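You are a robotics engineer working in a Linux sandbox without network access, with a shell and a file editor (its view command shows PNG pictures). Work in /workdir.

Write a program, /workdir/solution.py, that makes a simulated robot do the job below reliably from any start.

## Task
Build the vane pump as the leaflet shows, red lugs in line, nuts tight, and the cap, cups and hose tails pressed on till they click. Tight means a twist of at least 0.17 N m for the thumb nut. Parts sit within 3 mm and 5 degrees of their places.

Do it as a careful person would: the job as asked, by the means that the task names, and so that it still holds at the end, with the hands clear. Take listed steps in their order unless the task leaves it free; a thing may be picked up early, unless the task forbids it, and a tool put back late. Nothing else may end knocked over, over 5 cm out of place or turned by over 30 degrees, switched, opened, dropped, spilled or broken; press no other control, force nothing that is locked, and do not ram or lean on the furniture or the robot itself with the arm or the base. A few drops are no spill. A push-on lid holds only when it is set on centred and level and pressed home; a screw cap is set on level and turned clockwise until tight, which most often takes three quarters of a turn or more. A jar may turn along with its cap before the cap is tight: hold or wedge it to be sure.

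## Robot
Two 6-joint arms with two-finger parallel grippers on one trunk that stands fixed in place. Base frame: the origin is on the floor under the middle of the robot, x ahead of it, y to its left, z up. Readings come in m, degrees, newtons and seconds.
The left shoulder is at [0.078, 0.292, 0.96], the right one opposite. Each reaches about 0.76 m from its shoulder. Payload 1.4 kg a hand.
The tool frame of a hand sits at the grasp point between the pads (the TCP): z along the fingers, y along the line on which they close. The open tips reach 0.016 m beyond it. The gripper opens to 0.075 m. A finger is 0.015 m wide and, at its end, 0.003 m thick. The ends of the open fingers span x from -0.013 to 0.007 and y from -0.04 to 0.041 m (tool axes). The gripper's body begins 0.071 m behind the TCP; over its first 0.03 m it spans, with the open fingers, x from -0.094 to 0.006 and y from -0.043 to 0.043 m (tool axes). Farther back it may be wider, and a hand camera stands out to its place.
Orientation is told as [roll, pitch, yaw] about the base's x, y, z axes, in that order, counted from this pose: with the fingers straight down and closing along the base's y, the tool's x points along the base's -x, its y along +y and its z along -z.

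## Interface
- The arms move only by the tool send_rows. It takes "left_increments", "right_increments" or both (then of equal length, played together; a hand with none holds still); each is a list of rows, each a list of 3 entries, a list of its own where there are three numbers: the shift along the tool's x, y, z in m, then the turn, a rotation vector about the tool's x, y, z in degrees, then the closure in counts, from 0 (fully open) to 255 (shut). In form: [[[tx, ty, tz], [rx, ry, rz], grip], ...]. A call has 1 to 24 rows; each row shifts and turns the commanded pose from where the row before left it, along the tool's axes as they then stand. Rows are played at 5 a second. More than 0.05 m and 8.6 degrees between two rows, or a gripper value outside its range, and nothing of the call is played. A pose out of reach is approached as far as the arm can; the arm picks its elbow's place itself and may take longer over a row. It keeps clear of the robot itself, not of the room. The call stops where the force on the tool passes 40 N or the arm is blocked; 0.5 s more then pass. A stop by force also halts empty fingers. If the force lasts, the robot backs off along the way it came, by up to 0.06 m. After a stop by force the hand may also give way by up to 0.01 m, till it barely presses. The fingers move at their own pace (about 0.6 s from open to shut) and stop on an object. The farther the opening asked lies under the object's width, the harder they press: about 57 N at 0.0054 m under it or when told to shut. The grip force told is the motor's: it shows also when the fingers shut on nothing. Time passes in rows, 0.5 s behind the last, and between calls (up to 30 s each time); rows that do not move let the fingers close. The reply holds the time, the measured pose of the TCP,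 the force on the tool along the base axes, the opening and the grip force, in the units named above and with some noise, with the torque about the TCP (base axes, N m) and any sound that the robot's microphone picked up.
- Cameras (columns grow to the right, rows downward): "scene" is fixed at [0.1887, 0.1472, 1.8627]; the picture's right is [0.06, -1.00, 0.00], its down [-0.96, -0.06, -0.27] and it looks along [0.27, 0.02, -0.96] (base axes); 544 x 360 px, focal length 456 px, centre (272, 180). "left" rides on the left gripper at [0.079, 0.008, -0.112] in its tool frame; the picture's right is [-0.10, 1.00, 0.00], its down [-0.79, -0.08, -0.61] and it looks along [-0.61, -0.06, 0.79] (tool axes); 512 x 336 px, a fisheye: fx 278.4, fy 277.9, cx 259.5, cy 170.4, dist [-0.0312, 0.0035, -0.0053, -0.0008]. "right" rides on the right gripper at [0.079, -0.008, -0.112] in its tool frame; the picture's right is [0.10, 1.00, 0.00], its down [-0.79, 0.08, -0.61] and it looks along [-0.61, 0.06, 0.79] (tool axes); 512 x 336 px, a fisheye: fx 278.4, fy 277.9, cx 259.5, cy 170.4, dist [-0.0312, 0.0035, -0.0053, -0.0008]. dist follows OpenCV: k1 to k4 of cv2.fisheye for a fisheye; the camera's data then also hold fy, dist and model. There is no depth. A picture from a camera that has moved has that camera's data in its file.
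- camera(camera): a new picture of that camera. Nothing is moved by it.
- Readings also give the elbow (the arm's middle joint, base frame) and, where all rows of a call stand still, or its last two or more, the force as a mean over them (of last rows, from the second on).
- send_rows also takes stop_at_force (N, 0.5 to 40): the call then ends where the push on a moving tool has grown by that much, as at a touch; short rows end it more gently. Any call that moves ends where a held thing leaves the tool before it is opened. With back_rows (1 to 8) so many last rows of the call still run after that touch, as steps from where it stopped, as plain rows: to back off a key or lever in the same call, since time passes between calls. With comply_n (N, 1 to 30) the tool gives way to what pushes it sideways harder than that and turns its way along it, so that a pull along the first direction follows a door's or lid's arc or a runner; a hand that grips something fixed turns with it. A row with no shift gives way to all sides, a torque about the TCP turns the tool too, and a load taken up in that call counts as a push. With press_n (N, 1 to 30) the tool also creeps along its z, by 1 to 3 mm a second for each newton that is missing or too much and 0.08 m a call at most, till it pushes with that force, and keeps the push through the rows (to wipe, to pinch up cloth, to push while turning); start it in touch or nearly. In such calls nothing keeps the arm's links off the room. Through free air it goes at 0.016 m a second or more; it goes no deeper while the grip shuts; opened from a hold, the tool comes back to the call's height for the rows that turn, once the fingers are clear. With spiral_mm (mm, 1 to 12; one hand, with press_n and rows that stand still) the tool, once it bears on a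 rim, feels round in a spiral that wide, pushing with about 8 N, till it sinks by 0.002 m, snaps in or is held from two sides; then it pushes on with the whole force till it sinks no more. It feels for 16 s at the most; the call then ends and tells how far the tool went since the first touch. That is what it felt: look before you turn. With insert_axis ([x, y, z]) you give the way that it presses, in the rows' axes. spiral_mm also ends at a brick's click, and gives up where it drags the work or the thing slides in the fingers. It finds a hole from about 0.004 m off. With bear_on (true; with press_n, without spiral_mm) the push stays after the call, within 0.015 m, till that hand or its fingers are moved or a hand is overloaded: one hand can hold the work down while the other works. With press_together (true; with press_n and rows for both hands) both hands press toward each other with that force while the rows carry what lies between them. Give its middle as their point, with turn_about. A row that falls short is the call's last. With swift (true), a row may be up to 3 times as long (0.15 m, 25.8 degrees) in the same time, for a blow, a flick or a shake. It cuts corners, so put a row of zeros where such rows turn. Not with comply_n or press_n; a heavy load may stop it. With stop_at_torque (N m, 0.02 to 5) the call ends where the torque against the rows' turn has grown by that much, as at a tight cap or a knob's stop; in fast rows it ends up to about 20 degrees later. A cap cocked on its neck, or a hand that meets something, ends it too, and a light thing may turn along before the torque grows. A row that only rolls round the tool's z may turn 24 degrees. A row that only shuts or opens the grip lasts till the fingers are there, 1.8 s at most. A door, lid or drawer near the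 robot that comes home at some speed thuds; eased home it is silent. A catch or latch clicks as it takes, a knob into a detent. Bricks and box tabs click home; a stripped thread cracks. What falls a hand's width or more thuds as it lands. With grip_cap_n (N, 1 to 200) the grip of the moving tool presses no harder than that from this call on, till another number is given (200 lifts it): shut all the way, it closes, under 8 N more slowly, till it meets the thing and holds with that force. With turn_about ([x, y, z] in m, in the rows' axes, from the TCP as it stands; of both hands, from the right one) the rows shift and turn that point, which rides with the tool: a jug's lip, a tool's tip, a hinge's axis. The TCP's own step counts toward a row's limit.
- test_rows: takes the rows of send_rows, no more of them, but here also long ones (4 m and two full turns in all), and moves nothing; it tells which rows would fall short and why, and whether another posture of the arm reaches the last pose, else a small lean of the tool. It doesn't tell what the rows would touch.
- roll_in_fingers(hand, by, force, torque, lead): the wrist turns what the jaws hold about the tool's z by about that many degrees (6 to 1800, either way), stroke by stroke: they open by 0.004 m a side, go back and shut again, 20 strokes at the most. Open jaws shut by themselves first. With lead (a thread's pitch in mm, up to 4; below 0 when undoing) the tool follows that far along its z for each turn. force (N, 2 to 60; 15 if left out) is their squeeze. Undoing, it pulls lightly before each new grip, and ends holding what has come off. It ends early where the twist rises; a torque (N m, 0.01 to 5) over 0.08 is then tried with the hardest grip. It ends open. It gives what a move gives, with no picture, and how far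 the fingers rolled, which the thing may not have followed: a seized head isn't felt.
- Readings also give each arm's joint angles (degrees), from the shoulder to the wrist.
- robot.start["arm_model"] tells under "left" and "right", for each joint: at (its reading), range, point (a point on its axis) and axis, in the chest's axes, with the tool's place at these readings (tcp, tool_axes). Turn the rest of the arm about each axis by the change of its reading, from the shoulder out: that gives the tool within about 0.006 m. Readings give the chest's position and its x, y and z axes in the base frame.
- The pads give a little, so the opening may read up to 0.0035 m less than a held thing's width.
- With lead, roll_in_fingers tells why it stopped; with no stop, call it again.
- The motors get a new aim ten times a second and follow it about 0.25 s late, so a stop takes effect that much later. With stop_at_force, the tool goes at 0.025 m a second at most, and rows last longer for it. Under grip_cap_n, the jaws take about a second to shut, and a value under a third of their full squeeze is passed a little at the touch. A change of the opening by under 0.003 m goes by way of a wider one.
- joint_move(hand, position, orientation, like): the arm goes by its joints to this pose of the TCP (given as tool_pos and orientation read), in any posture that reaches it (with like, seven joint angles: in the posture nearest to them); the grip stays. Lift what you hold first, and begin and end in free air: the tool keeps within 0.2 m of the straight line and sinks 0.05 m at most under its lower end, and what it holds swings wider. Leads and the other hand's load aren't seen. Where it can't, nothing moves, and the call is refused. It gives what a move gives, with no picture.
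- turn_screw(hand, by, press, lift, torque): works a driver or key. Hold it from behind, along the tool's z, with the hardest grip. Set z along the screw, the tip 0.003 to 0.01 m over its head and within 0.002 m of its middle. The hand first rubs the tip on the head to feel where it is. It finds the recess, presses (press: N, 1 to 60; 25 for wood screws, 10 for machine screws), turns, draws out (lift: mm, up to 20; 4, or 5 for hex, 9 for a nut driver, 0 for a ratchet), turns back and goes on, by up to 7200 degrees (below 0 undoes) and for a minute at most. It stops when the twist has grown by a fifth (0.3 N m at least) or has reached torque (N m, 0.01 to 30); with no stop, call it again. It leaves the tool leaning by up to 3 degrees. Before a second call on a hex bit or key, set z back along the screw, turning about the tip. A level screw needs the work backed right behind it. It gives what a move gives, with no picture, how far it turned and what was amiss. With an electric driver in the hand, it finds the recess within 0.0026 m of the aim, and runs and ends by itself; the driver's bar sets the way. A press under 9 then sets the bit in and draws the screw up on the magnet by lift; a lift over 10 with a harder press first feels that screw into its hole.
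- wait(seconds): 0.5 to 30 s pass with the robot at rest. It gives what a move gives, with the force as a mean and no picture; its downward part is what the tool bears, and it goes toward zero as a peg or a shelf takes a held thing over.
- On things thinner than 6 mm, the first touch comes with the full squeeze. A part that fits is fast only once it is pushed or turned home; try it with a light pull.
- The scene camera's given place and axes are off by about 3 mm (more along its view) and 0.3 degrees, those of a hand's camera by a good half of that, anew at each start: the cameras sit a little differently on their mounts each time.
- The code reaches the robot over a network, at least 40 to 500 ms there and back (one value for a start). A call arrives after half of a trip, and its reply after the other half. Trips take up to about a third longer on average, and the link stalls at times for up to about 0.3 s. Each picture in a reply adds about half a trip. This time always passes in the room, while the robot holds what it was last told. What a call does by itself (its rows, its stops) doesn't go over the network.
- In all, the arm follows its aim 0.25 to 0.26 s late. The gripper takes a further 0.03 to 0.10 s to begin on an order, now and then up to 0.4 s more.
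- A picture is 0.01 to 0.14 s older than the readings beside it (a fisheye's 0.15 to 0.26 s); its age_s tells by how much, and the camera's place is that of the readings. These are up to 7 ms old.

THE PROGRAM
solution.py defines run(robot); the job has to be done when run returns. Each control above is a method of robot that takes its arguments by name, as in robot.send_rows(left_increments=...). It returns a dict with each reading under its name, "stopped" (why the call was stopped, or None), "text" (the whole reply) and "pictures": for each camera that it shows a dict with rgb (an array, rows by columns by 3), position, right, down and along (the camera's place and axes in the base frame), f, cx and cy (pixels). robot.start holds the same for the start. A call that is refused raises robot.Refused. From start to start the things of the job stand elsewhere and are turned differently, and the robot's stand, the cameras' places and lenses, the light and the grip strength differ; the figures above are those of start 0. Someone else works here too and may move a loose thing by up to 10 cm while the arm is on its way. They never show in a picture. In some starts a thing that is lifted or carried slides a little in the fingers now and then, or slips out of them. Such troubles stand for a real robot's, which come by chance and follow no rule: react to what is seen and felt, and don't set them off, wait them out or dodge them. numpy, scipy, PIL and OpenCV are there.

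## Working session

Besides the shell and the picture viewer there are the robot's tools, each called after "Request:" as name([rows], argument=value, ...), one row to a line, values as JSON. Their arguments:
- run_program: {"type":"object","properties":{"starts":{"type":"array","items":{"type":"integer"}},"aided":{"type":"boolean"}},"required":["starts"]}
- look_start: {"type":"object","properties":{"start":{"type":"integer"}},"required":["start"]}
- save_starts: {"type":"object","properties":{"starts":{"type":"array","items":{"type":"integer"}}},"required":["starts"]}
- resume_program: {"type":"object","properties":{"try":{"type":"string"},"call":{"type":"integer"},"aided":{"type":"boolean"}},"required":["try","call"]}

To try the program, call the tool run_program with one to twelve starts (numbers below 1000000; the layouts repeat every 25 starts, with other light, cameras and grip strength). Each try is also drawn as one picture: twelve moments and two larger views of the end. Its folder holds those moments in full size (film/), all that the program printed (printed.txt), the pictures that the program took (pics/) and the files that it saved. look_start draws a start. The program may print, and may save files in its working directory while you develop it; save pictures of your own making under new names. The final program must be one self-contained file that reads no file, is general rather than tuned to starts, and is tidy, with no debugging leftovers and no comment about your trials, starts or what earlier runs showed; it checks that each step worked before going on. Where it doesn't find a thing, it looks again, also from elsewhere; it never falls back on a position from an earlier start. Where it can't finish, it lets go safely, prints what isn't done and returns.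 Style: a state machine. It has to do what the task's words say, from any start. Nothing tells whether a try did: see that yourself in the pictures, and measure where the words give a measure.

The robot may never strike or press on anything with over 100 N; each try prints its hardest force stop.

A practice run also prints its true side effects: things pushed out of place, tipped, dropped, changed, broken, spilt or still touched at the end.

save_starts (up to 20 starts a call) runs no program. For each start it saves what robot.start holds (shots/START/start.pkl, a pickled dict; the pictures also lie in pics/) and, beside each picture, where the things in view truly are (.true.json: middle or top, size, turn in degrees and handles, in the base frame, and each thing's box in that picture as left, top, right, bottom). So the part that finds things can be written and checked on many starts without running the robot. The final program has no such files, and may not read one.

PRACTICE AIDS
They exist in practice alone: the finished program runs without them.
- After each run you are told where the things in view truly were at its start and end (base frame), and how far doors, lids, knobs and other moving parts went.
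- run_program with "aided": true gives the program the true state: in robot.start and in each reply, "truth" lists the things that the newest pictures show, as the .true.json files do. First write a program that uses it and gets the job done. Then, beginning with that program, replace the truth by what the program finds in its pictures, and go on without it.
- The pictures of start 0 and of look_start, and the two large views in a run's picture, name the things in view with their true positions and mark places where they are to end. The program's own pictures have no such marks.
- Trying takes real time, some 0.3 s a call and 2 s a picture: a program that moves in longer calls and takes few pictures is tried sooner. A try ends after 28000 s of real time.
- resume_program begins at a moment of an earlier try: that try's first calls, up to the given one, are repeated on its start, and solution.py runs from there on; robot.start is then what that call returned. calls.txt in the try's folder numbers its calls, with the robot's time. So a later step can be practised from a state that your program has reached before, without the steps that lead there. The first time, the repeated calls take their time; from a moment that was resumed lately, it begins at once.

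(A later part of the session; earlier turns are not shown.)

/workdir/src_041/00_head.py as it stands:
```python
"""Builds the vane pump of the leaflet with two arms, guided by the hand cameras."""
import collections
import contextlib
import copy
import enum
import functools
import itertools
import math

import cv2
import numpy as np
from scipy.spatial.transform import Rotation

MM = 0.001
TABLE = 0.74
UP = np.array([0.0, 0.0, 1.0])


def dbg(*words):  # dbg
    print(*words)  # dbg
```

```bash
cd /workdir && cat src/00_head.py src/10_geo.py src/20_arm.py
```

```text
"""Builds the vane pump of the leaflet with two arms, guided by the hand cameras."""
import collections
import copy
import enum
import functools
import itertools
import math
import re

import cv2
import numpy as np
from scipy.spatial.transform import Rotation

MM = 0.001
TABLE = 0.74
UP = np.array([0.0, 0.0, 1.0])


def dbg(*words):  # dbg
    print(*words)  # dbg


# ---------------------------------------------------------------- poses

def turn(axis, degrees):
    """Rotation matrix about a named axis."""
    c, s = math.cos(math.radians(degrees)), math.sin(math.radians(degrees))
    i, j = {"x": (1, 2), "y": (2, 0), "z": (0, 1)}[axis]
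    R = np.eye(3)
    R[i, i], R[i, j], R[j, i], R[j, j] = c, -s, s, c
    return R


def from_rotvec(radians):
    return cv2.Rodrigues(np.asarray(radians, float))[0]


def to_rotvec(R):
    sine = np.array([R[2, 1] - R[1, 2], R[0, 2] - R[2, 0], R[1, 0] - R[0, 1]]) / 2
    size, cosine = math.hypot(*sine), (R[0, 0] + R[1, 1] + R[2, 2] - 1) / 2
    if cosine < -0.9:
        return Rotation.from_matrix(R).as_rotvec()
    return sine * math.atan2(size, cosine) / max(size, 1e-15)


def pose(position=(0, 0, 0), R=None):
    T = np.eye(4)
    T[:3, 3] = position
    if R is not None:
        T[:3, :3] = R
    return T


def inverse(T):
    return pose(-T[:3, :3].T @ T[:3, 3], T[:3, :3].T)


def carry(T, points):
    return np.asarray(points, float) @ T[:3, :3].T + T[:3, 3]


def shifted(T, step):
    return pose(T[:3, 3] + step, T[:3, :3])


def turned_about(T, R, point):
    return pose(point + R @ (T[:3, 3] - point), R @ T[:3, :3])


def unit(v):
    return v / np.maximum(np.linalg.norm(v, axis=-1, keepdims=True), 1e-12)


def wrap(degrees, period=360.0):
    return (degrees + period / 2) % period - period / 2


def heading(v):
    return math.degrees(math.atan2(v[1], v[0]))


def flat(degrees):
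    """Level unit vector with this heading."""
    return turn("z", degrees)[:, 0]


def angle_between(a, b):
    return math.degrees(math.acos(np.clip(unit(a) @ unit(b), -1, 1)))


def swing(a, b):
    """Smallest rotation that takes direction a to direction b."""
    return from_rotvec(unit(np.cross(a, b)) * math.radians(angle_between(a, b)))


# ---------------------------------------------------------------- shapes

class Shape:
    """Upright cylinders and prisms, given in mm, with sample points along their edges."""

    def __init__(self, spacing=2.0):
        self.spacing = spacing
        self.rounds, self.prisms, self.edges = [], [], []

    def circle(self, x, y, r, z, weight=1.0, dark=0):
        """dark: 1 where the inside is the darker side, -1 where the outside is."""
        count = max(10, int(2 * math.pi * round(r) / self.spacing))
        a = np.arange(count) * 2 * math.pi / count
        out = np.stack([np.cos(a), np.sin(a), 0 * a], 1)
        self.edges.append(((out * r + [x, y, z]) * MM, np.cross(UP, out), -out * dark, np.full(count, weight)))
        return self

    def line(self, a, b, weight=1.0, dark=(0, 0, 0)):
        a, b = np.array(a, float), np.array(b, float)
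        count = max(2, int(np.linalg.norm(b - a) / self.spacing + 0.01))
        t = (np.arange(count)[:, None] + 0.5) / count
        self.edges.append(((a + t * (b - a)) * MM, np.tile(unit(b - a), (count, 1)),
                           np.tile(np.array(dark, float), (count, 1)), np.full(count, weight)))
        return self

    def outline(self, corners, z, weight=1.0, dark=0):
        """corners run anticlockwise."""
        for a, b in zip(corners, corners[1:] + corners[:1]):
            inward = unit(np.array([a[1] - b[1], b[0] - a[0], 0.0]))
            self.line((*a, z), (*b, z), weight, inward * dark)
        return self

    def cylinder(self, x, y, r, z0, z1, top=1.0, side=1.0, foot=1.0, bore=None):
        """top, side and foot weigh its edges; bore is (x, y, r) of a hole that one can see through."""
        self.rounds.append((x * MM, y * MM, r * MM, z0 * MM, z1 * MM, side, bore and [v * MM for v in bore]))
        for z, weight in ((z1, top), (z0, foot)):
            if weight:
                self.circle(x, y, r, z, weight)
        return self

    def prism(self, corners, z0, z1, top=1.0, side=1.0, foot=1.0):
        self.prisms.append((np.array(corners, float) * MM, z0 * MM, z1 * MM))
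        for z, weight in ((z1, top), (z0, foot)):
            if weight:
                self.outline(corners, z, weight)
        for corner in corners if side else ():
            self.line((*corner, z0), (*corner, z1), side)
        return self

    def add(self, other, T):
        """Joins another shape that stands upright at T."""
        def moved(*plan):
            return carry(T, [*plan, 0])[:2]

        z, R = T[2, 3], T[:3, :3]
        self.rounds += [(*moved(x, y), r, z0 + z, z1 + z, side, bore and [*moved(*bore[:2]), bore[2]])
                        for x, y, r, z0, z1, side, bore in other.rounds]
        self.prisms += [(np.array([moved(*c) for c in corners]), z0 + z, z1 + z) for corners, z0, z1 in other.prisms]
        self.edges += [(carry(T, points), runs @ R.T, dark @ R.T, weights) for points, runs, dark, weights in other.edges]
        return self

    def samples(self, eye):
        """Edge points, their directions, darker sides and weights, with the outlines seen from eye."""
        edges = list(self.edges)
        for x, y, r, z0, z1, weight, _ in self.rounds:
            if not weight:
                continue
            distance = math.hypot(eye[0] - x, eye[1] - y)
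            count = max(1, int((z1 - z0) / (self.spacing * MM) + 0.01))
            z = z0 + (np.arange(count) + 0.5) / count * (z1 - z0)
            for sign in (-1, 1):
                a = math.atan2(eye[1] - y, eye[0] - x) + sign * math.acos(min(1.0, r / max(distance, 1e-9)))
                points = np.stack([0 * z + x + r * math.cos(a), 0 * z + y + r * math.sin(a), z], 1)
                edges.append((points, np.tile(UP, (count, 1)), np.zeros((count, 3)), np.full(count, weight)))
        return [np.concatenate(column) for column in zip(*edges)]

    def pieces(self):
        """Corner points of convex pieces that make up the solids."""
        rim = np.array([flat(a)[:2] for a in range(0, 361, 15)])
        plans = list(self.prisms)
        for x, y, r, z0, z1, _, bore in self.rounds:
            outer = rim * r + [x, y]
            if bore:
                inner = rim * bore[2] + bore[:2]
                plans += [(np.r_[outer[k:k + 2], inner[k:k + 2]], z0, z1) for k in range(len(rim) - 1)]
            else:
                plans.append((outer, z0, z1))
        for corners, z0, z1 in plans:
            yield np.c_[np.tile(corners, (2, 1)), np.repeat([z0, z1], len(corners))]

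    def spans(self, start, step, grow):
        """For each solid, the range of t in which start + t * step is inside it."""
        step = np.where(np.abs(step) < 1e-9, 1e-9, step)

        def between(z0, z1):
            a, b = (z0 - grow - start[:, 2]) / step[:, 2], (z1 + grow - start[:, 2]) / step[:, 2]
            return np.minimum(a, b), np.maximum(a, b)

        def within(x, y, r):
            ox, oy = start[:, 0] - x, start[:, 1] - y
            a = step[:, 0] ** 2 + step[:, 1] ** 2
            b = (ox * step[:, 0] + oy * step[:, 1]) / a
            square = b * b - (ox * ox + oy * oy - r * r) / a
            root = np.where(square > 0, np.sqrt(np.abs(square)), -1e6)
            return -b - root, -b + root

        for x, y, r, z0, z1, _, bore in self.rounds:
            (a, b), (c, d) = between(z0, z1), within(x, y, r + grow)
            enter, leave = np.maximum(a, c), np.minimum(b, d)
            if bore:
                c, d = within(bore[0], bore[1], bore[2] - grow)
                yield enter, np.minimum(leave, c)
                yield np.maximum(enter, d), leave
            else:
                yield enter, leave
        for corners, z0, z1 in self.prisms:
            enter, leave = between(z0, z1)
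            for a, b in zip(corners, np.roll(corners, -1, 0)):
                out = unit(np.array([b[1] - a[1], a[0] - b[0]]))
                rate = step[:, :2] @ out
                t = (grow - (start[:, :2] - a) @ out) / np.where(np.abs(rate) < 1e-12, 1e-12, rate)
                enter = np.where(rate < 0, np.maximum(enter, t), enter)
                leave = np.where(rate < 0, leave, np.minimum(leave, t))
            yield enter, leave

    def upper_side(self, T):
        """Some points well inside the outline on what faces up when the shape lies at T, in its own frame."""
        corners = carry(T, np.concatenate(list(self.pieces())))
        axes = [np.arange(a, b, MM) for a, b in zip(corners.min(0), corners.max(0))]
        start = carry(inverse(T), np.stack(np.meshgrid(axes[0], axes[1], [corners[:, 2].max()]), -1).reshape(-1, 3))
        down = np.tile(-T[2, :3], (len(start), 1))
        depth = np.min([np.where(a < b, a, np.inf) for a, b in self.spans(start, down, -1.2 * MM)], 0)
        hit = np.random.default_rng(0).permutation(np.flatnonzero(np.isfinite(depth)))[:80]
        return start[hit] + down[hit] * (depth[hit, None] - 1.2 * MM)

    def hides(self, points, eye, grow=-0.1 * MM, skip=0.0):
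        """Which points lie behind this shape as seen from eye, leaving out the first skip metres."""
        step = eye - points
        first = skip / np.linalg.norm(step, axis=1)
        hidden = np.zeros(len(points), bool)
        for enter, leave in self.spans(points, step, grow):
            hidden |= np.maximum(enter, first) < np.minimum(leave, 1)
        return hidden


def rectangle(x0, x1, y0, y1):
    return [(x0, y0), (x1, y0), (x1, y1), (x0, y1)]


# ---------------------------------------------------------------- pictures

class Picture:
    """A camera's picture; eye is the camera's pose (right, down, along) as best known."""

    def __init__(self, data):
        self.rgb = np.ascontiguousarray(data["rgb"])
        self.size = self.rgb.shape[:2]
        self.focal = np.array([data["f"], data.get("fy", data["f"])])
        self.centre = np.array([data["cx"], data["cy"]]) - 0.5
        self.dist = np.asarray(data["dist"], float) if data.get("model") == "fisheye" else None
        axes = np.stack([data["right"], data["down"], data["along"]], 1)
        self.eye = pose(data["position"], Rotation.from_matrix(axes).as_matrix())
        lit = cv2.morphologyEx((self.rgb.max(2) > 2).astype(np.uint8), cv2.MORPH_CLOSE, np.ones((9, 9)))
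        self.free = cv2.erode(lit, np.ones((7, 7)), borderValue=0) > 0
        self.wood = np.zeros(3, np.float32)

    def tones(self):
        smooth = cv2.GaussianBlur(self.rgb.astype(np.float32), (0, 0), 0.6)
        return smooth @ np.float32([[0.3, 1, -1], [0.5, 0, 2], [0.2, -1, -1]])

    def hues_of(self, rgb):
        """How much bluer, greener and brighter than the bench's wood these colours are, as logarithms."""
        return np.log(np.asarray(rgb, np.float32) + 8) @ np.float32([[-1, -0.5, 0], [0, 1, 1], [1, -0.5, 0]]) - self.wood

    def bent(self, angle):
        return angle * (1 + sum(k * angle ** (2 * i + 2) for i, k in enumerate(self.dist)))

    def pixels(self, local):
        """Pixels of points given in the camera's axes."""
        if self.dist is None:
            return self.centre + self.focal * local[..., :2] / np.maximum(local[..., 2:], 1e-6)
        r = np.maximum(np.hypot(local[..., 0], local[..., 1]), 1e-12)
        angle = np.arctan2(r, local[..., 2])
        radius = self.bent(np.minimum(angle, 1.3)) + np.maximum(angle - 1.3, 0)
        return self.centre + self.focal * local[..., :2] * (radius / r)[..., None]

    def project(self, points):
        return self.pixels(carry(inverse(self.eye), points))

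    def rays(self, pixels):
        """Directions of sight through these pixels, in the base frame."""
        xy = (np.asarray(pixels, float) - self.centre) / self.focal
        r = np.maximum(np.linalg.norm(xy, axis=-1, keepdims=True), 1e-9)
        angle = np.arctan(r) if self.dist is None else r.copy()
        for _ in range(0 if self.dist is None else 8):
            angle += r - self.bent(angle)
        return np.concatenate([xy / r * np.sin(angle), np.cos(angle)], -1) @ self.eye[:3, :3].T

    def on_level(self, pixels, z):
        rays = self.rays(pixels)
        return self.eye[:3, 3] + rays * (z - self.eye[2, 3]) / np.minimum(rays[..., 2:], -1e-3)

    def shows(self, pixels):
        x, y = np.round(pixels[..., 0]).astype(int), np.round(pixels[..., 1]).astype(int)
        inside = (x >= 0) & (y >= 0) & (x < self.size[1]) & (y < self.size[0])
        return inside & self.free[np.clip(y, 0, self.size[0] - 1), np.clip(x, 0, self.size[1] - 1)]

    def hide(self, points, margin):
        """Leaves the convex outline of these points out of all measuring."""
        hull = cv2.convexHull(np.clip(np.round(self.project(points)), -2000, 2000).astype(np.int32))
        mask = cv2.fillConvexPoly(np.zeros(self.size, np.uint8), hull, 1)
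        cv2.polylines(mask, [hull], True, 1, 2 * margin + 1)
        self.free = self.free & (mask == 0)

    def edges(self, corner, size):
        """How clearly an edge runs through each pixel of a window, for eight directions of its normal."""
        pixels = np.stack(np.meshgrid(*(c + np.arange(n) for c, n in zip(corner, size))), -1)
        field, shown = edge_field(read(self.tones, pixels), 0.04), self.shows(pixels)
        return [np.where(shown, np.clip(field @ np.float32([math.cos(a), math.sin(a)]), 0, 1) ** 3, np.float32(0.15))
                for a in np.arange(8) * math.pi / 4]


def edge_field(tones, faint):
    """Each pixel's edge as a vector of length up to one, at twice the angle of its normal."""
    gx, gy = (cv2.Sobel(tones, -1, *d) / 8 / (tones[..., :1] + 30) for d in ((1, 0), (0, 1)))
    xx, xy, yy = (gx * gx).sum(2), (gx * gy).sum(2), (gy * gy).sum(2)
    return np.stack([xx - yy, 2 * xy], -1) / (xx + yy + faint ** 2)[..., None]


def read(image, pixels):
    """Values of an image between its pixels; pixels is an array of rows of (x, y)."""
    return cv2.remap(image, np.ascontiguousarray(pixels, np.float32), None, cv2.INTER_CUBIC,
                     borderMode=cv2.BORDER_REPLICATE)


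# ---------------------------------------------------------------- fitting shapes to edges

def edge_offsets(picture, pixels, normals, dark, reach):
    """Colour steps across each edge point: their offsets in pixels and their strengths."""
    s = np.arange(-reach - 1, reach + 1.01, 0.5)
    along = normals[:, ::-1] * [-1, 1]
    line = pixels[:, None] + s[:, None] * normals[:, None]
    tones = sum(read(picture.tones, line + k * along[:, None]) for k in (-1, 0, 1)) / 3
    slope = tones[:, 2:] - tones[:, :-2]
    strength = np.where(slope[..., 0] * dark[:, None] > 0, 0, np.linalg.norm(slope, axis=2))
    a, b, c = strength[:, :-2], strength[:, 1:-1], strength[:, 2:]
    peak = (b >= a) & (b > c)
    offsets = s[2:-2] + np.where(peak, 0.25 * (a - c) / np.minimum(a - 2 * b + c, -1e-9), 0)
< truncated lines 345-496 >
... the tool in a working posture."""
    offsets = flaws[:6] - USUAL_FLAWS[:6]
    return flaws[9:12] * MM + (tool_pose(side, WORKING_POSTURE) - tool_pose(side, WORKING_POSTURE + offsets))[:3, 3]


def flawed_pose(side, q, flaws):
    slopes = np.radians([q[1], q[1] + q[2] - ELBOW_BEND, q[1] + q[2] + q[3]])
    loads = np.cumsum((np.sin(slopes) * [0.8, 0.5, 0.27])[::-1])[::-1]
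    T = tool_pose(side, q + flaws[:6] + np.r_[0, flaws[6:9] * loads, 0, 0])
    links = turn("z", -SIGN[side] * q[0]) @ [flaws[15:18] @ np.sin(slopes), flaws[18], flaws[15:18] @ np.cos(slopes)]
    T = shifted(T, foot_shift(side, flaws) + (links + T[:3, 2] * flaws[14]) * MM)
    return turned_about(T, turn("x", flaws[12]) @ turn("y", flaws[13]), arm_axis(side))


def strain_for(side, q, push):
    """How far the soft joints must be aimed beyond q for the tool to exert this torque and force."""
    T = tool_pose(side, q)
    rates = np.array([twist_between(T, tool_pose(side, q + step), T[:3, 3]) for step in 0.01 * np.eye(6)]) / 0.01
    return np.degrees(rates @ (push * np.repeat([1, math.degrees(MM)], 3)) / STIFFNESS)


def downward(newtons):
    return np.multiply.outer(newtons, [0, 0, 0, 0, 0, -1.0])


def joint_room(q):
    """Degrees left to the nearest joint limit."""
    return np.minimum(q - LOWEST, HIGHEST - q).min(-1)


def hand_axes(yaw, lean):
    """Tool axes with level closing line, the fingers leaning toward the heading yaw."""
    return turn("z", yaw) @ turn("y", -lean) @ FINGERS_DOWN


def grip_for(width):
    return 255 * (1 - width / 75)


def nominal_mount(side):
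    angles = [-37.77, 0, 90 + 5.6 * SIGN[side]]
    return pose([0.0788, 0.00782 * SIGN[side], -0.1132], Rotation.from_euler("xyz", angles, degrees=True).as_matrix())


# The finger's corners as the hand camera sees them, in mm: x, distance from the inner face, z.
FINGER_TIP, FINGER_KINK, FINGER_SHOULDER = (7.53, 1.7, 11.27), (7.9, 6.2, -15.4), (8.08, 21.41, -52.13)
FINGER_BACK = (-6.43, 0, 16.38), (-45.76, 0, -42.97)


def finger_points(corners, sign, width):
    return (np.array(corners, float) + [0, width / 2, 0]) * [1, sign, 1]


def finger_outline(width):
    """Edges of both fingers that stand out against the bench."""
    shape = Shape(2.5)
    for sign in (1, -1):
        tip, kink, shoulder, a, b = finger_points([FINGER_TIP, FINGER_KINK, FINGER_SHOULDER, *FINGER_BACK], sign, width)
        for start, end, inward in ((tip, kink, -sign), (kink, shoulder, -sign), (a, b, sign)):
            shape.line(start + 0.1 * (end - start), start + 0.9 * (end - start), dark=(0, inward, 0))
        shape.line(tip - [0, 0.8 * sign, 0], tip - [0, 0.2 * sign, 0], 2.0, (0, 0, -1))
    return shape


def gripper_outlines(side, width):
    """Convex pieces of the gripper that cover part of its camera's picture, in mm."""
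    for sign in (1, -1):
        yield finger_points([FINGER_TIP, FINGER_KINK, (8, 0, 11), (8, 0, -15), FINGER_BACK[0], (-27, 0, -15)], sign, width)
        yield finger_points([FINGER_KINK, FINGER_SHOULDER, (8, 0, -15), (-27, 0, -15), (6, 24, -64), (6, 0, -66),
                             (-62, 0, -66), (-30, 24, -70)], sign, width)
    for y in range(-42, 42, 14):
        yield np.array([(x, y + step, z) for x in (6, -90) for step in (0, 14) for z in (-74.5, -110)])
    for y in (-20, -1, 18):
        yield np.array([(x, (width / 2 - y - step) * SIGN[side], z)
                        for x in (6, -8) for step in (0, 19) for z in (-64, -76)])


# ---------------------------------------------------------------- one arm

class Interrupted(Exception):
    """A move was stopped by an unexpected touch or by the loss of what the hand held."""


class Arm:
    """Moves one arm by its true poses and takes its pictures."""

    LAG = np.array([0.17, 0.6, 0.38, 0.22, 0.24, 0.2])
    SLIGHT = np.array([0.06, 0.15, 0.15, 0.2, 0.2, 0.3])
    USUAL_SAG = np.array([0, 0, -0.2, 0, 0, 0])

    def __init__(self, robot, side):
        self.robot, self.side = robot, side
        self.errors = USUAL_FLAWS
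        self.mount = self.first_mount = nominal_mount(side)
        self.grip, self.wood = 0, np.zeros(3, np.float32)
        self.sag = self.strain = self.USUAL_SAG
        self.weight, self.load_point, self.clicked, self.touched = 0.0, np.zeros(3), False, False
        self.note(robot.start)
        self.aim = self.reading

    def note(self, reply):
        self.reply, self.stopped = reply, reply["stopped"]
        R = Rotation.from_euler("xyz", reply[self.side + "_orientation"], degrees=True).as_matrix()
        self.reading = pose(reply[self.side + "_tool_pos"], R @ FINGERS_DOWN)
        self.force = np.array(reply.get(self.side + "_mean force", reply[self.side + "_wrist_force"]))
        self.torque = np.array(reply[self.side + "_wrist_torque"])
        self.width = reply[self.side + "_gripper_width"] / MM
        self.squeeze = reply[self.side + "_grasp_force"]
        for sound in re.findall("snap|click|pop", " ".join(re.findall("(?m)^heard.*", reply["text"]))):
            self.clicked = sound != "pop"

    def true_pose(self, reading, errors=None):
        q = joint_angles(self.side, reading)
        return flawed_pose(self.side, q, self.errors if errors is None else errors)

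    @property
    def pose(self):
        return self.true_pose(self.reading)

    @property
    def joints(self):
        return joint_angles(self.side, self.reading)

    def rough_joints(self, T):
        """About what the joints must read for the tool to lie truly at one or many poses."""
        moved = np.array(T)
        moved[..., :3, 3] -= foot_shift(self.side, self.errors) + T[..., :3, 2] * self.errors[14] * MM
        return joint_angles(self.side, moved) - self.errors[:6] - [0, 0.3, 0.6, 0, 0, 0]

    def joints_for(self, T):
        wanted = q = self.rough_joints(T)
        for _ in range(2):
            q = q + wanted - self.rough_joints(flawed_pose(self.side, q, self.errors))
        return q

    def picture(self, data=None):
        picture = Picture(data or self.robot.camera(camera=self.side)["pictures"][self.side])
        picture.reading = picture.eye @ inverse(nominal_mount(self.side))
        picture.arm = self
        self.place(picture)
        for piece in gripper_outlines(self.side, self.width):
            picture.hide(carry(picture.tool, piece * MM), 3)
        return picture

    def place(self, picture):
        picture.tool = self.true_pose(picture.reading)
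        picture.eye, picture.wood = picture.tool @ self.mount, self.wood

    def find_mount(self, data):
        """Fits the camera's place on the hand to the open fingers in its picture."""
        picture, shape = Picture(data), finger_outline(self.width)
        picture.eye = self.mount
        loose = spread([0.15] * 3, [0.9, 0.9, 2.2], self.mount[:3, :3])
        start = best_shifts(picture, shape, np.eye(4), 8)[0][1]
        fit = Fit(picture, shape, np.eye(4), loose, self.mount[:3, 3], start, reach=8)
        fit = Fit(picture, shape, np.eye(4), loose, self.mount[:3, 3], fit.pose, reach=4)
        if fit.support > 0.6:
            self.mount = self.first_mount = inverse(fit.pose) @ self.mount
        return fit

    def play(self, aims, grip=None, **options):
        """Sends the commanded pose through these poses; ends early at a stop."""
        self.grip = self.grip if grip is None else int(np.clip(round(grip), 0, 255))
        steps, last = [], self.aim
        for aim in aims:
            twist = twist_between(last, aim, last[:3, 3])
            count = max(1, math.ceil(max(np.linalg.norm(twist[:3]) / 8.4, np.linalg.norm(twist[3:]) / 49)))
            steps += [twisted(last, twist * (k + 1) / count, last[:3, 3]) for k in range(count)]
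            last = aim
        for first in range(0, len(steps), 24):
            chain = [self.aim] + steps[first:first + 24]
            moves = [inverse(a) @ b for a, b in zip(chain, chain[1:])]
            rows = [[m[:3, 3].round(7).tolist(), np.degrees(to_rotvec(m[:3, :3])).round(5).tolist(), self.grip]
                    for m in moves]
            self.note(self.robot.send_rows(**{self.side + "_increments": rows}, **options))
            self.aim = chain[-1]
            if self.stopped or "out of reach" in self.reply["text"]:
                dbg("   !!", [line[:150] for line in self.reply["text"].splitlines() if not line.startswith(("left", "right", "chest", "time"))])
                self.anchor(self.aim_for(self.joints, np.zeros(6)))
                return False
        return True

    def anchor(self, aim=None):
        """Sets the commanded pose outright, for it is lost at a stop and creeps while the hand works in touch."""
        self.aim, stopped = self.aim if aim is None else aim, self.stopped
        angles = Rotation.from_matrix(self.aim[:3, :3] @ FINGERS_DOWN).as_euler("xyz", degrees=True)
        try:
            self.note(self.robot.joint_move(hand=self.side, position=self.aim[:3, 3].tolist(), orientation=angles.tolist(),
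                                            like=list(self.reply[self.side + "_joint angles"])))
        except self.robot.Refused:
            dbg("   !! anchor refused")
            if aim is not None:
                self.aim = self.reading
        self.stopped = stopped

    def aim_for(self, q, push, lead=0.0):
        """The pose to command for the joints to read q while the tool bears its load and exerts this push."""
        T = tool_pose(self.side, q)
        push = push + np.r_[np.cross(T[:3, :3] @ self.load_point, UP), UP] * self.weight
        self.strain = self.sag + (strain_for(self.side, q, push) if push.any() else 0)
        return tool_pose(self.side, np.clip(q + lead + self.strain, *COMMANDABLE))

    def reach(self, path, rest=3, grip=None, pushes=None, grip_first=False, **options):
        """Follows joint angles as they shall read, leading each joint by its friction.

        In touch with something, pushes gives the torque and force that the tool shall exert, in all rows or each."""
        held, aims, free = self.joints, [self.aim] * grip_first, pushes is None
        lead = np.clip(joint_angles(self.side, self.aim) - self.strain - held, -self.LAG, self.LAG)
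        for q, push in zip(path, np.broadcast_to(np.zeros(6) if free else pushes, (len(path), 6))):
            moving = np.abs(q - held) > self.SLIGHT
            lead, held = np.where(moving, np.sign(q - held) * self.LAG, lead), np.where(moving, q, held)
            aims.append(self.aim_for(q, push, lead))
        done = self.play(aims + aims[-1:] * rest, grip, **options)
        self.touched |= not free
        if free and self.stopped:
            raise Interrupted(self.stopped)
        if done and free and rest >= 2:
            self.sag = np.clip(self.sag + (path[-1] - self.joints) * [0, 0.3, 0.3, 0.3, 0.2, 0], -2, 2)
        return done

    def line(self, T, pace=20.0):
        """Joint angles along the straight way to T, pace mm a row at the most."""
        start = self.pose
        twist = twist_between(start, T, start[:3, 3])
        count = max(1, math.ceil(max(np.linalg.norm(twist[:3]) * 3, np.linalg.norm(twist[3:])) / pace))
        return [self.joints_for(twisted(start, twist * (k + 1) / count, start[:3, 3])) for k in range(count)]

    def move(self, T, pace=20.0, **options):
        return self.reach(self.line(T, pace), **options)

    def miss(self, T):
        """How far the tool lies from T, in mm."""
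        return (self.pose - T)[:3, 3] / MM

    def settle(self, T, tolerance, tries=3):
        """Goes straight to T and corrects until the tool lies within so many mm of it."""
        beyond = np.zeros(3)
        for _ in range(tries):
            self.move(shifted(T, beyond), 10, rest=2)
            dbg("     settle", self.miss(T))
            if np.linalg.norm(self.miss(T)) < tolerance:
                return True
            beyond -= 0.3 * np.clip(self.miss(T), -4, 4) * MM
        return False

    def rise(self, height, **options):
        """Goes up by so many mm, as straight as the joints allow."""
        start, z = self.joints, self.reading[2, 3]
        return self.reach([self.raised(start, z + h * MM) for h in np.linspace(0, height, math.ceil(height / 10) + 1)[1:]],
                          **options)

    def ease(self):
        """Takes all strain off the joints, so that the tool stays where it is."""
        return self.play([self.aim_for(self.joints, np.zeros(6))])

    def open_to(self, width, **options):
        return self.play([self.aim], grip_for(width), **options)

    def raised(self, q, height):
        """The posture with the TCP at least this high, as nearly over its place as the joints allow."""
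        T = tool_pose(self.side, q)
        if T[2, 3] >= height:
            return q
        return np.clip(joint_angles(self.side, shifted(T, UP * (height - T[2, 3]))), LOWEST, HIGHEST)

    def climb(self, q, height):
        z = tool_pose(self.side, q)[2, 3]
        return [self.raised(q, h) for h in np.linspace(z, height, math.ceil(max(height - z, 0) / 0.02) + 1)]

    def travel(self, T, relief=None, load=np.zeros((0, 3)), **options):
        """Goes up, across and down to T, high enough for the hand and the points of its load to clear the relief."""
        if self.touched:
            self.touched = False
            self.anchor()
        start, end = self.joints, self.joints_for(T)
        count = math.ceil(max(np.abs(end - start).max() / 6, math.dist(self.pose[:3, 3], T[:3, 3]) / 0.035, 1))
        across, heights = np.linspace(start, end, count + 1), np.full(count + 1, CRUISE)
        if relief:
            poses = np.array([flawed_pose(self.side, q, self.errors) for q in np.linspace(start, end, 4 * count + 1)])
            points = np.r_[hand_points(self.side, round(max(self.width, options.get("opening", 0)))), load]
            lowest = (poses[:, 2, :3] @ points.T).min(1) + poses[:, 2, 3]
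            depths = np.maximum(relief.depths(poses, points)[-1], (TABLE - lowest) / MM + TALLEST_PART)
            needed = np.pad(poses[:, 2, 3] + (depths + 15) * MM + self.reading[2, 3] - self.pose[2, 3], 4, "edge")
            needed = np.array([needed[4 * k:4 * k + 9].max() for k in range(count + 1)])
            heights = np.minimum(np.maximum.accumulate(needed), np.maximum.accumulate(needed[::-1])[::-1])
        self.sag = self.sag + (self.USUAL_SAG - self.sag) * min(count / 12, 0.6)
        ascent = self.climb(start, heights[0])[1:]
        if "opening" in options:
            if ascent:
                self.reach(ascent, 0)
            ascent, options["grip"] = [], grip_for(options.pop("opening"))
        path = [self.raised(q, height) for q, height in zip(across[1:-1], heights[1:])]
        return self.reach(ascent + path + self.climb(end, heights[-1])[::-1], **options)

    def park(self, relief=None):
        place = pose([0.27, 0.37 * SIGN[self.side], 1.0], hand_axes(10 * SIGN[self.side], 10))
        if np.linalg.norm(self.miss(place)) > 30:
            self.travel(place, relief, rest=0, opening=0)
```

```bash
cd /workdir && cat src/30_parts.py src/35_seats.py
```

```text
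# ---------------------------------------------------------------- the pump and its parts, in mm

DECK, HOUSING, BOLT_CIRCLE, SHAFT_X, WING = 17.4, 51.2, 41.5, -3.5, 88.0
PORT_X, POST_X, POST_SEAT, POST_TOP, STUD_TOP, SHAFT_TOP = -37.5, 14.5, 29.5, 52.0, 98.4, 105.4
STUDS = [flat(a)[:2] * BOLT_CIRCLE for a in (0, 120, 240)]
DOWELS = [flat(a)[:2] * BOLT_CIRCLE for a in (60, -60)]
LUG = rectangle(-55.7, -49.5, -5.8, 5.8)


def at(x, y, z, yaw=0.0):
    return pose(np.array([x, y, z]) * MM, turn("z", yaw))


def base_shape():
    shape = Shape(2.5).prism(rectangle(-65.4, 58.2, -114.8, 114.8), 0, DECK, 0, 0, 0)
    for z in (0, DECK):
        for a, b in (((-65.4, -104), (-65.4, 104)), ((58.2, -104), (58.2, 104)),
                     ((-56, 114.8), (48, 114.8)), ((-56, -114.8), (48, -114.8))):
            shape.line((*a, z), (*b, z))
    shape.cylinder(0, 0, 52, DECK, HOUSING, side=0).prism(rectangle(-55.5, -51.5, -5.8, 5.8), DECK, 50.2)
    for y in (WING, -WING):
        shape.circle(PORT_X, y, 5.1, DECK, dark=1).outline(rectangle(-62.5, -50, y - 13.1, y + 13.1), DECK)
        shape.cylinder(POST_X, y, 19.9, DECK, 23.4, side=0).cylinder(POST_X, y, 13.6, 23.4, POST_SEAT, side=0)
        shape.cylinder(POST_X, y, 3.75, POST_SEAT, POST_TOP, foot=0)
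    for hole in DOWELS:
        shape.circle(*hole, 3.9, HOUSING, dark=1)
    for stud in STUDS:
        shape.cylinder(*stud, 2.85, HOUSING, STUD_TOP, foot=0)
    shape.prism(rectangle(SHAFT_X - 5.3, SHAFT_X + 5.3, -5.3, 5.3), HOUSING, 78.2)
    return shape.cylinder(SHAFT_X, 0, 4.9, 78.2, SHAFT_TOP, foot=0)


def lathe(steps, upper_bore=0.0, lower_bore=0.0):
    """Each step is a radius between two heights, and the bevel of its upper edge where it has one."""
    shape = Shape(1.5)
    for r, z0, z1, bevel in ((*step, 0)[:4] for step in steps):
        shape.cylinder(0, 0, r, z0, z1 - bevel, 0.3 if bevel else 1)
        if bevel:
            shape.cylinder(0, 0, r - bevel, z1 - bevel, z1, 0.8, 0, 0)
    for bore, z in ((upper_bore, steps[-1][2] - 0.01), (lower_bore, 0.01)):
        if bore:
            shape.circle(0, 0, bore, z, dark=1)
    return shape


def tube(inner, outer, z0, z1):
    return Shape().cylinder(0, 0, outer, z0, z1, bore=(0, 0, inner))


def rotor_shape():
    shape = Shape(2).cylinder(0, 0, 28.5, 0, 30).outline(rectangle(-5.6, 5.6, -5.6, 5.6), 30, dark=1)
    for R in (turn("z", a) for a in range(0, 360, 90)):
        shape.line(R @ [11.1, -2.8, 30], R @ [11.1, 2.8, 30], 1, R[:, 0])
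        for sign in (1, -1):
            shape.line(R @ [11.1, 2.8 * sign, 30], R @ [28, 2.8 * sign, 30], 1, -sign * R[:, 1])
    return shape


def ring_shape():
    shape = Shape(2.5).cylinder(0, 0, 50, 0, 30, bore=(0, 0, 33)).circle(0, 0, 33, 30).circle(0, 0, 33, 0, 0.5)
    for holes, r in ((STUDS, 3.4), (DOWELS, 4.4)):
        for hole in holes:
            shape.circle(*hole, r, 30, dark=1)
    return shape.prism(LUG, 0, 29.3)


def plate_shape():
    shape = Shape(2.5).cylinder(0, 0, 50, 0, 8).cylinder(SHAFT_X, 0, 18.6, 8, 19.7).circle(SHAFT_X, 0, 15.7, 19.7)
    for hole in STUDS:
        shape.circle(*hole, 3.2, 8, dark=1)
    return shape.prism(LUG, 0, 7.3)


BASE = base_shape()


# Each paint spans two hues (bluer, greener and brighter than the wood), give or take some blueness.
PAINTS = {"wood": ((0.03, 0.0, 0.35), (-0.12, 0.01, -0.7), 0.12), "steel": ((0.48, -0.04, 0.7), (0.36, -0.03, -0.1), 0.11),
          "iron": ((0.53, -0.04, -0.4), (0.25, -0.02, -1.2), 0.12), "black": ((0.46, -0.04, -0.5), (0.2, -0.02, -1.7), 0.14),
          "felt": ((0.28, 0.0, 0.55), (0.26, 0.0, 0.2), 0.055), "brass": ((-0.3, 0.2, 0.5), (-0.9, 0.3, -0.7), 0.18),
          "orange": ((-0.75, 0.2, 0.25), (-1.1, 0.3, -0.5), 0.12), "blue": ((0.9, -0.14, -0.4), (1.3, -0.17, -0.8), 0.2),
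          "red": ((-0.4, -0.33, -0.45), (-0.75, -0.38, -1.1), 0.2), "seal": ((-0.1, -0.13, -0.1), (-0.4, -0.2, -0.5), 0.12)}


def paint_share(hues, paint):
    """For each of these hues, how likely it is to be this paint rather than wood or something else."""
    def likelihood(lit, shaded, leeway):
        scale = np.float32([1 / leeway, 16, 4])
        span, away = (np.float32(shaded) - np.float32(lit)) * scale, (hues - np.float32(lit)) * scale
        away -= np.clip(away @ span / (span @ span), 0, 1)[..., None] * span
        return np.exp(-0.5 * np.einsum("...i,...i", away, away))

    own = likelihood(*PAINTS[paint])
    return own / (own + 0.1 + (0 if paint == "wood" else likelihood(*PAINTS["wood"])))


# Where a part is gripped: on the middle of the pads, or, to draw it near from afar, at their very ends.
PAD, *TIPS = np.array([[-1.0, 0.0, 7.0], [-1.0, 0.0, 10.5], [-2.5, 0.0, 13.5]]) * MM


class Kind:
    """A sort of part.

    A grip is a point between the pads, the fingers' heading and the width there.
    marks pairs paints with the shapes that bear them; the first is the one to look for."""

    def __init__(self, name, shape, marks, grips, period=0, flips=False, tumbles=True, weight=0.3, spread_to_push=0):
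        self.name, self.shape, self.period, self.flips, self.weight = name, shape, period, flips, weight
        marks = [(paint, region or shape) for paint, region in marks]
        self.paint, self.painted = marks[0]
        self.squeeze, self.spread_to_push = 35.0 if weight < 1 else 55.0, spread_to_push
        self.points = np.concatenate(list(shape.pieces()))
        self.height, self.radius = self.points[:, 2].max(), np.hypot(*self.points[:, :2].T).max()
        self.middle = UP * self.height / 2
        over = pose(UP * self.height, turn("y", 180))
        turns = [pose(R=turn("z", a)) for a in range(0, 360, period or 15)]
        self.symmetries = np.array(turns + [over @ T for T in turns if flips])
        self.rests = [np.eye(4)] + [over] * (tumbles and not flips)
        if tumbles:
            centre = next(marks[0][1].pieces())[:, 2].mean()
            self.rests.append(pose([0, centre, self.points[:, 1].max()], turn("x", 90)))
        self.skins = [[(paint, region.upper_side(rest)) for paint, region in marks] for rest in self.rests]
        slants = [(0, lean, PAD) for lean in (range(-170, 181, 10) if tumbles else range(-30, 41, 10))]
        slants += itertools.product((-5, 0, 5) if grips[0][2] > 2 * self.radius / MM / 3 else (0,), np.arange(45, 58, 2.5), [PAD])
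        slants += itertools.product([0], np.arange(52, 63, 2), TIPS)
        self.grasps = np.array([pose(np.array(point) * MM, hand_axes(yaw + aside, lean)) @ pose(-pad)
                                for point, yaw, _ in grips for aside, lean, pad in slants])
        self.widths = np.repeat([width for _, _, width in grips], len(slants))
        self.shallow = np.tile([pad is not PAD for _, _, pad in slants], len(grips))


def round_kind(name, shape, mark, grips, **options):
    return Kind(name, shape, [mark], [((0, 0, height), 0, width) for height, width in grips], **options)


DOWEL = round_kind("dowel pin", lathe([(3.9, 0, 28)]), ("steel", None), [(23, 7.8)], flips=True)
NUT = round_kind("thumb nut", lathe([(5.9, 0, 12.2), (10.8, 12.2, 23.6)], 3.1, 3.1), ("brass", tube(3, 11, 12.2, 24)),
                 [(19, 22), (3, 11.8)])
FILTER = round_kind("felt filter", lathe([(10.9, 0, 25.5)], 4.4, 4.4), ("felt", tube(4.4, 11, 0, 26)), [(20, 22)],
                    flips=True, spread_to_push=10)
CAP = round_kind("bearing cap", lathe([(22.4, 0, 22, 1.4), (11, 22, 35, 1.4)], 0, 19), ("black", None), [(32, 22)])
CUP = round_kind("filter cup", lathe([(17.4, 0, 41, 2.5)], 0, 14), ("orange", None), [(30, 35)], spread_to_push=6)
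BLUE_TAIL, RED_TAIL = (round_kind(colour + " hose tail", lathe([(4.8, 0, 12), (9.8, 12, 26, 1.2), (4.1, 26, 43)], 2.6, 2.6),
                                  (colour, tube(4.4, 10, 12, 26)), [(25, 20)]) for colour in ("blue", "red"))
BEARING = round_kind("ball bearing", lathe([(15, 0, 8.3)], 5.1).circle(0, 0, 12.3, 8.3).circle(0, 0, 7.75, 8.3),
                     ("seal", tube(7.4, 12.6, 0, 8.6)), [(9, 30)], tumbles=False, spread_to_push=16)
VANE = Kind("carbon vane", Shape(1.5).prism(rectangle(-8.4, 8.4, -2.4, 2.4), 0, 29), [("black", None)],
            [((x, 0, 25), 0, 4.8) for x in (0, -4, 4)] + [((0, 0, 25), 90, 16.8)], 180, flips=True)
ROTOR = Kind("slotted rotor", rotor_shape(), [("iron", tube(8, 28.5, 0, 30))],
             [((0, 0, 23), yaw, 57) for yaw in range(0, 90, 15)], 90, tumbles=False, weight=4.7, spread_to_push=30)
RING = Kind("cylinder ring", ring_shape(), [("steel", tube(33, 50, 0, 30)), ("red", Shape().prism(LUG, 20, 29.3))],
            [((*flat(a)[:2] * BOLT_CIRCLE, 22), a + side, 17) for a in range(0, 360, 15) if abs(a - 180) > 15
             for side in (90, -90)], 360, tumbles=False, weight=3.5, spread_to_push=73)
PLATE = Kind("end plate", plate_shape(), [("steel", tube(8, 50, 0, 8)), ("red", Shape().prism(LUG, 0, 7.3))],
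             [((SHAFT_X, 0, 17), yaw, 37.2) for yaw in range(0, 360, 15)], 360, tumbles=False, weight=1.8,
             spread_to_push=31)


class Stand:
    """A wooden block that holds parts ready in its sockets."""

    TOP = 17

    def __init__(self, width, length, sockets, holes=(), pegs=()):
        self.shape = Shape(2.5).prism(rectangle(-width / 2, width / 2, -length / 2, length / 2), 0, self.TOP)
        self.half, self.sockets = np.array([width, length]) / 2 * MM, sockets
        for x, y, r in holes:
            self.shape.circle(x, y, r, self.TOP, 2.0, dark=1)
            self.sockets += [(kind, at(x, y, 4.5)) for kind in (DOWEL, BLUE_TAIL, RED_TAIL)]
        for peg in pegs:
            self.shape.cylinder(*peg, 2.4, self.TOP, 27, 0, 0, 0)


HOLDER = Stand(36, 135.4, [(VANE, at(0, y, 8)) for y in (-48, -16, 16, 48)])
RACK = Stand(83.6, 196, [], [(22, 78, 4.4), (22, 34, 4.4), (22, -18, 5.1), (22, -70, 5.1)], [(-22, 70), (-22, 14), (-22, -42)])


# ---------------------------------------------------------------- the steps of the leaflet

class Seat:
    """A part's place on the pump and the way into it.

    On its way down the part has to find an opening at each of the heights in mouths; a peg goes into a hole, any
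    other part over a post. It lands short mm beside the opening, tilted about a pivot with one of the headings in lows
    as its lowest side, and may be wiggled about the upright by twist degrees. Where the fingers cannot follow, it
    glides the last drop mm. Then it lies loose, or a thread or a click holds it."""

    def __init__(self, kind, place, mouths, tilt, short, drop, peg=False, hold=None, twist=0, pivots=None, lows=None):
        self.kind, self.place, self.tilt, self.short, self.drop = kind, place, tilt, short, drop
        self.mouths = [mouth - place[2, 3] / MM for mouth in mouths]
        self.peg, self.hold, self.twist, self.pivots, self.lows = peg, hold, twist, pivots or [place[:2, 3] / MM], lows


LID = HOUSING + 30
ROTOR_SEAT = Seat(ROTOR, at(SHAFT_X, 0, HOUSING), [SHAFT_TOP], 6, 4, 12, twist=5)
SEATS = [
    *(Seat(DOWEL, at(*hole, 39.4), [HOUSING], 8, 4, 6, peg=True) for hole in DOWELS),
    ROTOR_SEAT,
    Seat(RING, at(0, 0, HOUSING), [STUD_TOP], 6, 3, 20, twist=3, pivots=STUDS, lows=[0, 120, 240]),
    *(Seat(VANE, at(SHAFT_X, 0, HOUSING, a) @ at(19.8, 0, 0), [LID], 8, 3, 18, peg=True, twist=2, lows=[a + 125, a - 125])
      for a in (0, 90, 180, 270)),
    Seat(PLATE, at(0, 0, LID), [SHAFT_TOP], 5, 3, 5, twist=3, pivots=[(SHAFT_X, 0)]),
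    *(Seat(NUT, at(*stud, LID + 8), [STUD_TOP], 8, 2.5, 5, hold="thread") for stud in STUDS),
    Seat(BEARING, at(SHAFT_X, 0, LID + 15), [SHAFT_TOP], 6, 4, 6),
    Seat(CAP, at(SHAFT_X, 0, LID + 8), [LID + 19.7], 6, 4, 0, hold="click"),
    *(Seat(FILTER, at(POST_X, y, POST_SEAT + 1.7), [POST_TOP], 8, 3.5, 8) for y in (WING, -WING)),
    *(Seat(CUP, at(POST_X, y, 23.4), [POST_SEAT + 27.2, POST_SEAT], 4, 2, 0, hold="click") for y in (WING, -WING)),
    Seat(BLUE_TAIL, at(PORT_X, WING, 5.4), [DECK], 8, 4.5, 0, peg=True, hold="click"),
    Seat(RED_TAIL, at(PORT_X, -WING, 5.4), [DECK], 8, 4.5, 0, peg=True, hold="click"),
]
```

```bash
cd /workdir && sed -n 320,420p src/10_geo.py; sed -n 1,65p src/20_arm.py
```

```text
    slope = tones[:, 2:] - tones[:, :-2]
    strength = np.where(slope[..., 0] * dark[:, None] > 0, 0, np.linalg.norm(slope, axis=2))
    a, b, c = strength[:, :-2], strength[:, 1:-1], strength[:, 2:]
    peak = (b >= a) & (b > c)
    offsets = s[2:-2] + np.where(peak, 0.25 * (a - c) / np.minimum(a - 2 * b + c, -1e-9), 0)
    return offsets, np.where(peak, b / (tones[:, 2:-2, 0] + 30), 0)


def visible_edges(picture, shape, T, blockers=()):
    """The shape's edge points that nothing hides, in its own frame."""
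    eye = carry(inverse(T), picture.eye[:3, 3])
    points, runs, dark, weights = shape.samples(eye)
    keep = ~shape.hides(points, eye) & ~shape.hides(points, eye, 0.8 * MM, 8 * MM)
    for other, place in blockers:
        into = inverse(place)
        keep &= ~other.hides(carry(into @ T, points), carry(into, picture.eye[:3, 3]), 1.2 * MM)
    return points[keep], runs[keep], dark[keep], weights[keep]


def edge_pixels(picture, T, points, runs, dark):
    pixels = picture.project(carry(T, points))
    normals = unit(picture.project(carry(T, points + runs * 1e-4)) - pixels)[:, ::-1] * [1, -1]
    return pixels, normals, np.sign(((picture.project(carry(T, points + dark * 1e-4)) - pixels) * normals).sum(1))


def best_shifts(picture, shape, T, reach, blockers=(), count=1, blur=1.0):
    """Turns of the shape about the camera that lay its edges best on the picture's: (score, pose)."""
    points, runs, dark, weights = visible_edges(picture, shape, T, blockers)
    pixels, normals, _ = edge_pixels(picture, T, points, runs, dark)
    if len(pixels) < 4:
        return [(0.0, T)]
    bins = np.round(np.arctan2(normals[:, 1], normals[:, 0]) * 8 / math.pi).astype(int) % 8
    places = np.clip(np.round(pixels).astype(int), -reach - 1, np.array(picture.size[::-1]) + reach)
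    maps = picture.edges(places.min(0) - reach, np.ptp(places, axis=0) + 2 * reach + 1)
    score = np.zeros((2 * reach + 1,) * 2, np.float32)
    for (x, y), k, weight in zip(places - places.min(0), bins, weights):
        score += weight * maps[k][y:y + 2 * reach + 1, x:x + 2 * reach + 1]
    score = cv2.GaussianBlur(score, (0, 0), blur) / max(weights.sum(), 1)
    peaks = np.argwhere(score >= cv2.dilate(score, np.ones((5, 5))))
    peaks = peaks[np.argsort(-score[tuple(peaks.T)])][:count]
    middle = pixels.mean(0)
    return [(float(score[y, x]), turned_about(T, swing(picture.rays(middle), picture.rays(
        middle + [x - reach, y - reach])), picture.eye[:3, 3])) for y, x in peaks]


def spread(turns, slides, axes=np.eye(3)):
    """Covariance of a pose from its deviations in degrees about and mm along these axes."""
    root = np.kron(np.eye(2), axes) * np.r_[turns, slides]
    return root @ root.T + 1e-8 * np.eye(6)


def twisted(T, twist, pivot):
    return shifted(turned_about(T, from_rotvec(np.radians(twist[:3])), pivot), twist[3:] * MM)


def twist_between(A, B, pivot):
    """The turn (degrees) about the pivot and the shift (mm) that take pose A to pose B."""
    D = B @ inverse(A)
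    return np.r_[np.degrees(to_rotvec(D[:3, :3])), (carry(D, pivot) - pivot) / MM]


class Fit:
    """A shape's pose, fitted to a picture's edges, given an expected pose and its spread about a pivot."""

    def __init__(self, picture, shape, expected, covariance, pivot=None, start=None, blockers=(), reach=4):
        self.pivot = expected[:3, 3] if pivot is None else pivot
        self.pose = expected if start is None else start
        self.support = self.seen = self.surprise = 0.0
        prior = self.prior = self.information = np.linalg.inv(covariance)
        widths = [w for w in (8, 6, 4, 3) if w <= reach] + [2, 2, 1.5, 1.5]
        for step, width in enumerate(widths):
            if step % 3 == 0:
                points, runs, dark, weights = visible_edges(picture, shape, self.pose, blockers)
            if len(points) < 4:
                return
            pixels, normals, darker = edge_pixels(picture, self.pose, points, runs, dark)
            offsets, strength = edge_offsets(picture, pixels, normals, darker, math.ceil(width))
            pick = (np.sqrt(np.minimum(strength, 0.2)) * np.exp(-(offsets / width) ** 2)).argmax(1)[:, None]
            offsets, strength = (np.take_along_axis(v, pick, 1)[:, 0] for v in (offsets, strength))
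            shown = weights * picture.shows(pixels)
            clear = np.clip((strength - 0.015) / 0.06, 0, 1)
            rates = np.stack([((picture.project(carry(twisted(self.pose, d, self.pivot), points)) - pixels)
                               * normals).sum(1) for d in np.eye(6) * 0.01], 1) / 0.01
            away = twist_between(expected, self.pose, self.pivot)
            change = np.zeros(6)
            for _ in range(3):
                left = offsets - rates @ change
                trust = shown * clear / (1 + (left / (0.3 * width)) ** 2) / 0.8
                self.information = prior + rates.T @ (rates * trust[:, None])
                change = np.linalg.solve(self.information, rates.T @ (trust * offsets) - prior @ away)
            self.pose = twisted(self.pose, change, self.pivot)
            self.seen = float(shown.sum())
            self.support = float((shown * clear * np.exp(-(left / 0.9) ** 2)).sum() / max(self.seen, 1))
            self.surprise = math.sqrt((away + change) @ prior @ (away + change))

    @property
    def doubt(self):
        """Covariance of the fitted pose about the pivot, allowing for errors that neighbouring edge points share."""
        return np.linalg.inv(self.prior + (self.information - self.prior) / 4)


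# ---------------------------------------------------------------- the arm's geometry

SIGN = {"left": 1, "right": -1}
UPPER_ARM, FOREARM, WRIST, ELBOW_BEND = 0.264, 0.2523, 0.0738, 13.75
WRIST_TO_TCP = np.array([0.044, 0.0, 0.1665])
FINGERS_DOWN = np.diag([-1.0, 1.0, -1.0])
LOWEST = np.array([-140.0, -80.0, 25.0, -86.0, 5.0, -115.0])
HIGHEST = np.array([140.0, 112.0, 168.0, 86.0, 175.0, 115.0])
COMMANDABLE = np.array([[-146.0, -86.0, 23.0, -87.5, 3.0, -117.5], [170.0, 116.0, 173.0, 87.5, 177.0, 117.5]])
STIFFNESS = np.array([80.0, 80.0, 80.0, 10.0, 10.0, 10.0])
CRUISE = TABLE + 0.18
TALLEST_PART = 45


def arm_axis(side):
    return np.array([0.06, 0.3 * SIGN[side], 0.96])


def tool_pose(side, q):
    """The TCP's pose for six joint angles."""
    s = SIGN[side]
    slopes = np.radians([q[1], q[1] + q[2] - ELBOW_BEND, q[1] + q[2] + q[3]])
    links = np.array([UPPER_ARM, FOREARM, WRIST])
    swivel = turn("z", -s * q[0])
    R = swivel @ turn("y", sum(q[1:4]) - 180) @ turn("x", s * (q[4] - 90)) @ turn("z", s * q[5]) @ FINGERS_DOWN
    wrist = swivel @ [0.02 + links @ np.sin(slopes), 0, links @ np.cos(slopes)]
    return pose(arm_axis(side) + wrist + R @ WRIST_TO_TCP, R)


def joint_angles(side, T):
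    """Joint angles for one or many poses; out of reach, the elbow's angle lies just below its range."""
    s = SIGN[side]
    wrist = T[..., :3, 3] - T[..., :3, :3] @ WRIST_TO_TCP - arm_axis(side)
    swivel = np.arctan2(wrist[..., 1], wrist[..., 0])
    R, c, n = T[..., :3, :3] @ FINGERS_DOWN, np.cos(swivel)[..., None], np.sin(swivel)[..., None]
    out, across = c * R[..., 0, :] + n * R[..., 1, :], c * R[..., 1, :] - n * R[..., 0, :]
    slope = np.arctan2(out[..., 2], R[..., 2, 2]) + math.pi
    r = np.hypot(wrist[..., 0], wrist[..., 1]) - 0.02 - WRIST * np.sin(slope)
    z = wrist[..., 2] - WRIST * np.cos(slope)
    elbow = np.arccos(np.clip((r * r + z * z - UPPER_ARM ** 2 - FOREARM ** 2) / (2 * UPPER_ARM * FOREARM), -1, 1))
    elbow = np.maximum(elbow, math.radians(LOWEST[2] - ELBOW_BEND - 3))
    shoulder = np.arctan2(r, z) - np.arctan2(FOREARM * np.sin(elbow), UPPER_ARM + FOREARM * np.cos(elbow))
    q = np.stack([-s * swivel, shoulder, elbow, slope - shoulder - elbow,
                  -s * np.arcsin(np.clip(across[..., 2], -1, 1)), s * np.arctan2(across[..., 0], across[..., 1])], -1)
    return np.degrees(q) + [0, 0, ELBOW_BEND, -ELBOW_BEND, 90, 0]


# What makes the tool lie off its reading: the joints' offsets (0-5) and sag (6-8) in degrees, the shift (9-11, mm)
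# and tilt (12-13) of the arm's foot, and the errors in mm of the hand's length (14) and of the links (15-18).
USUAL_FLAWS = np.array([0, -0.2, -0.3, 0, 0, 0, 0.6, 0.8, 1.0, 3, 0, -1.5, 0, -0.55, -3, -1.3, -1.3, 0.5, 0])
FLAW_SIZES = np.array([0.7, 0.5, 0.6, 3, 2, 2, 0.2, 0.3, 0.3, 3, 3, 3, 0.3, 0.35, 3, 2.5, 2.5, 2.5, 2.5])
WORKING_POSTURE = np.array([8.0, 9.0, 100.0, 71.0, 90.0, 8.0])


def foot_shift(side, flaws):
    """The readings are zeroed so that the joints' offsets hardly move the tool in a working posture."""
    offsets = flaws[:6] - USUAL_FLAWS[:6]
    return flaws[9:12] * MM + (tool_pose(side, WORKING_POSTURE) - tool_pose(side, WORKING_POSTURE + offsets))[:3, 3]


def flawed_pose(side, q, flaws):
    slopes = np.radians([q[1], q[1] + q[2] - ELBOW_BEND, q[1] + q[2] + q[3]])
    loads = np.cumsum((np.sin(slopes) * [0.8, 0.5, 0.27])[::-1])[::-1]
```

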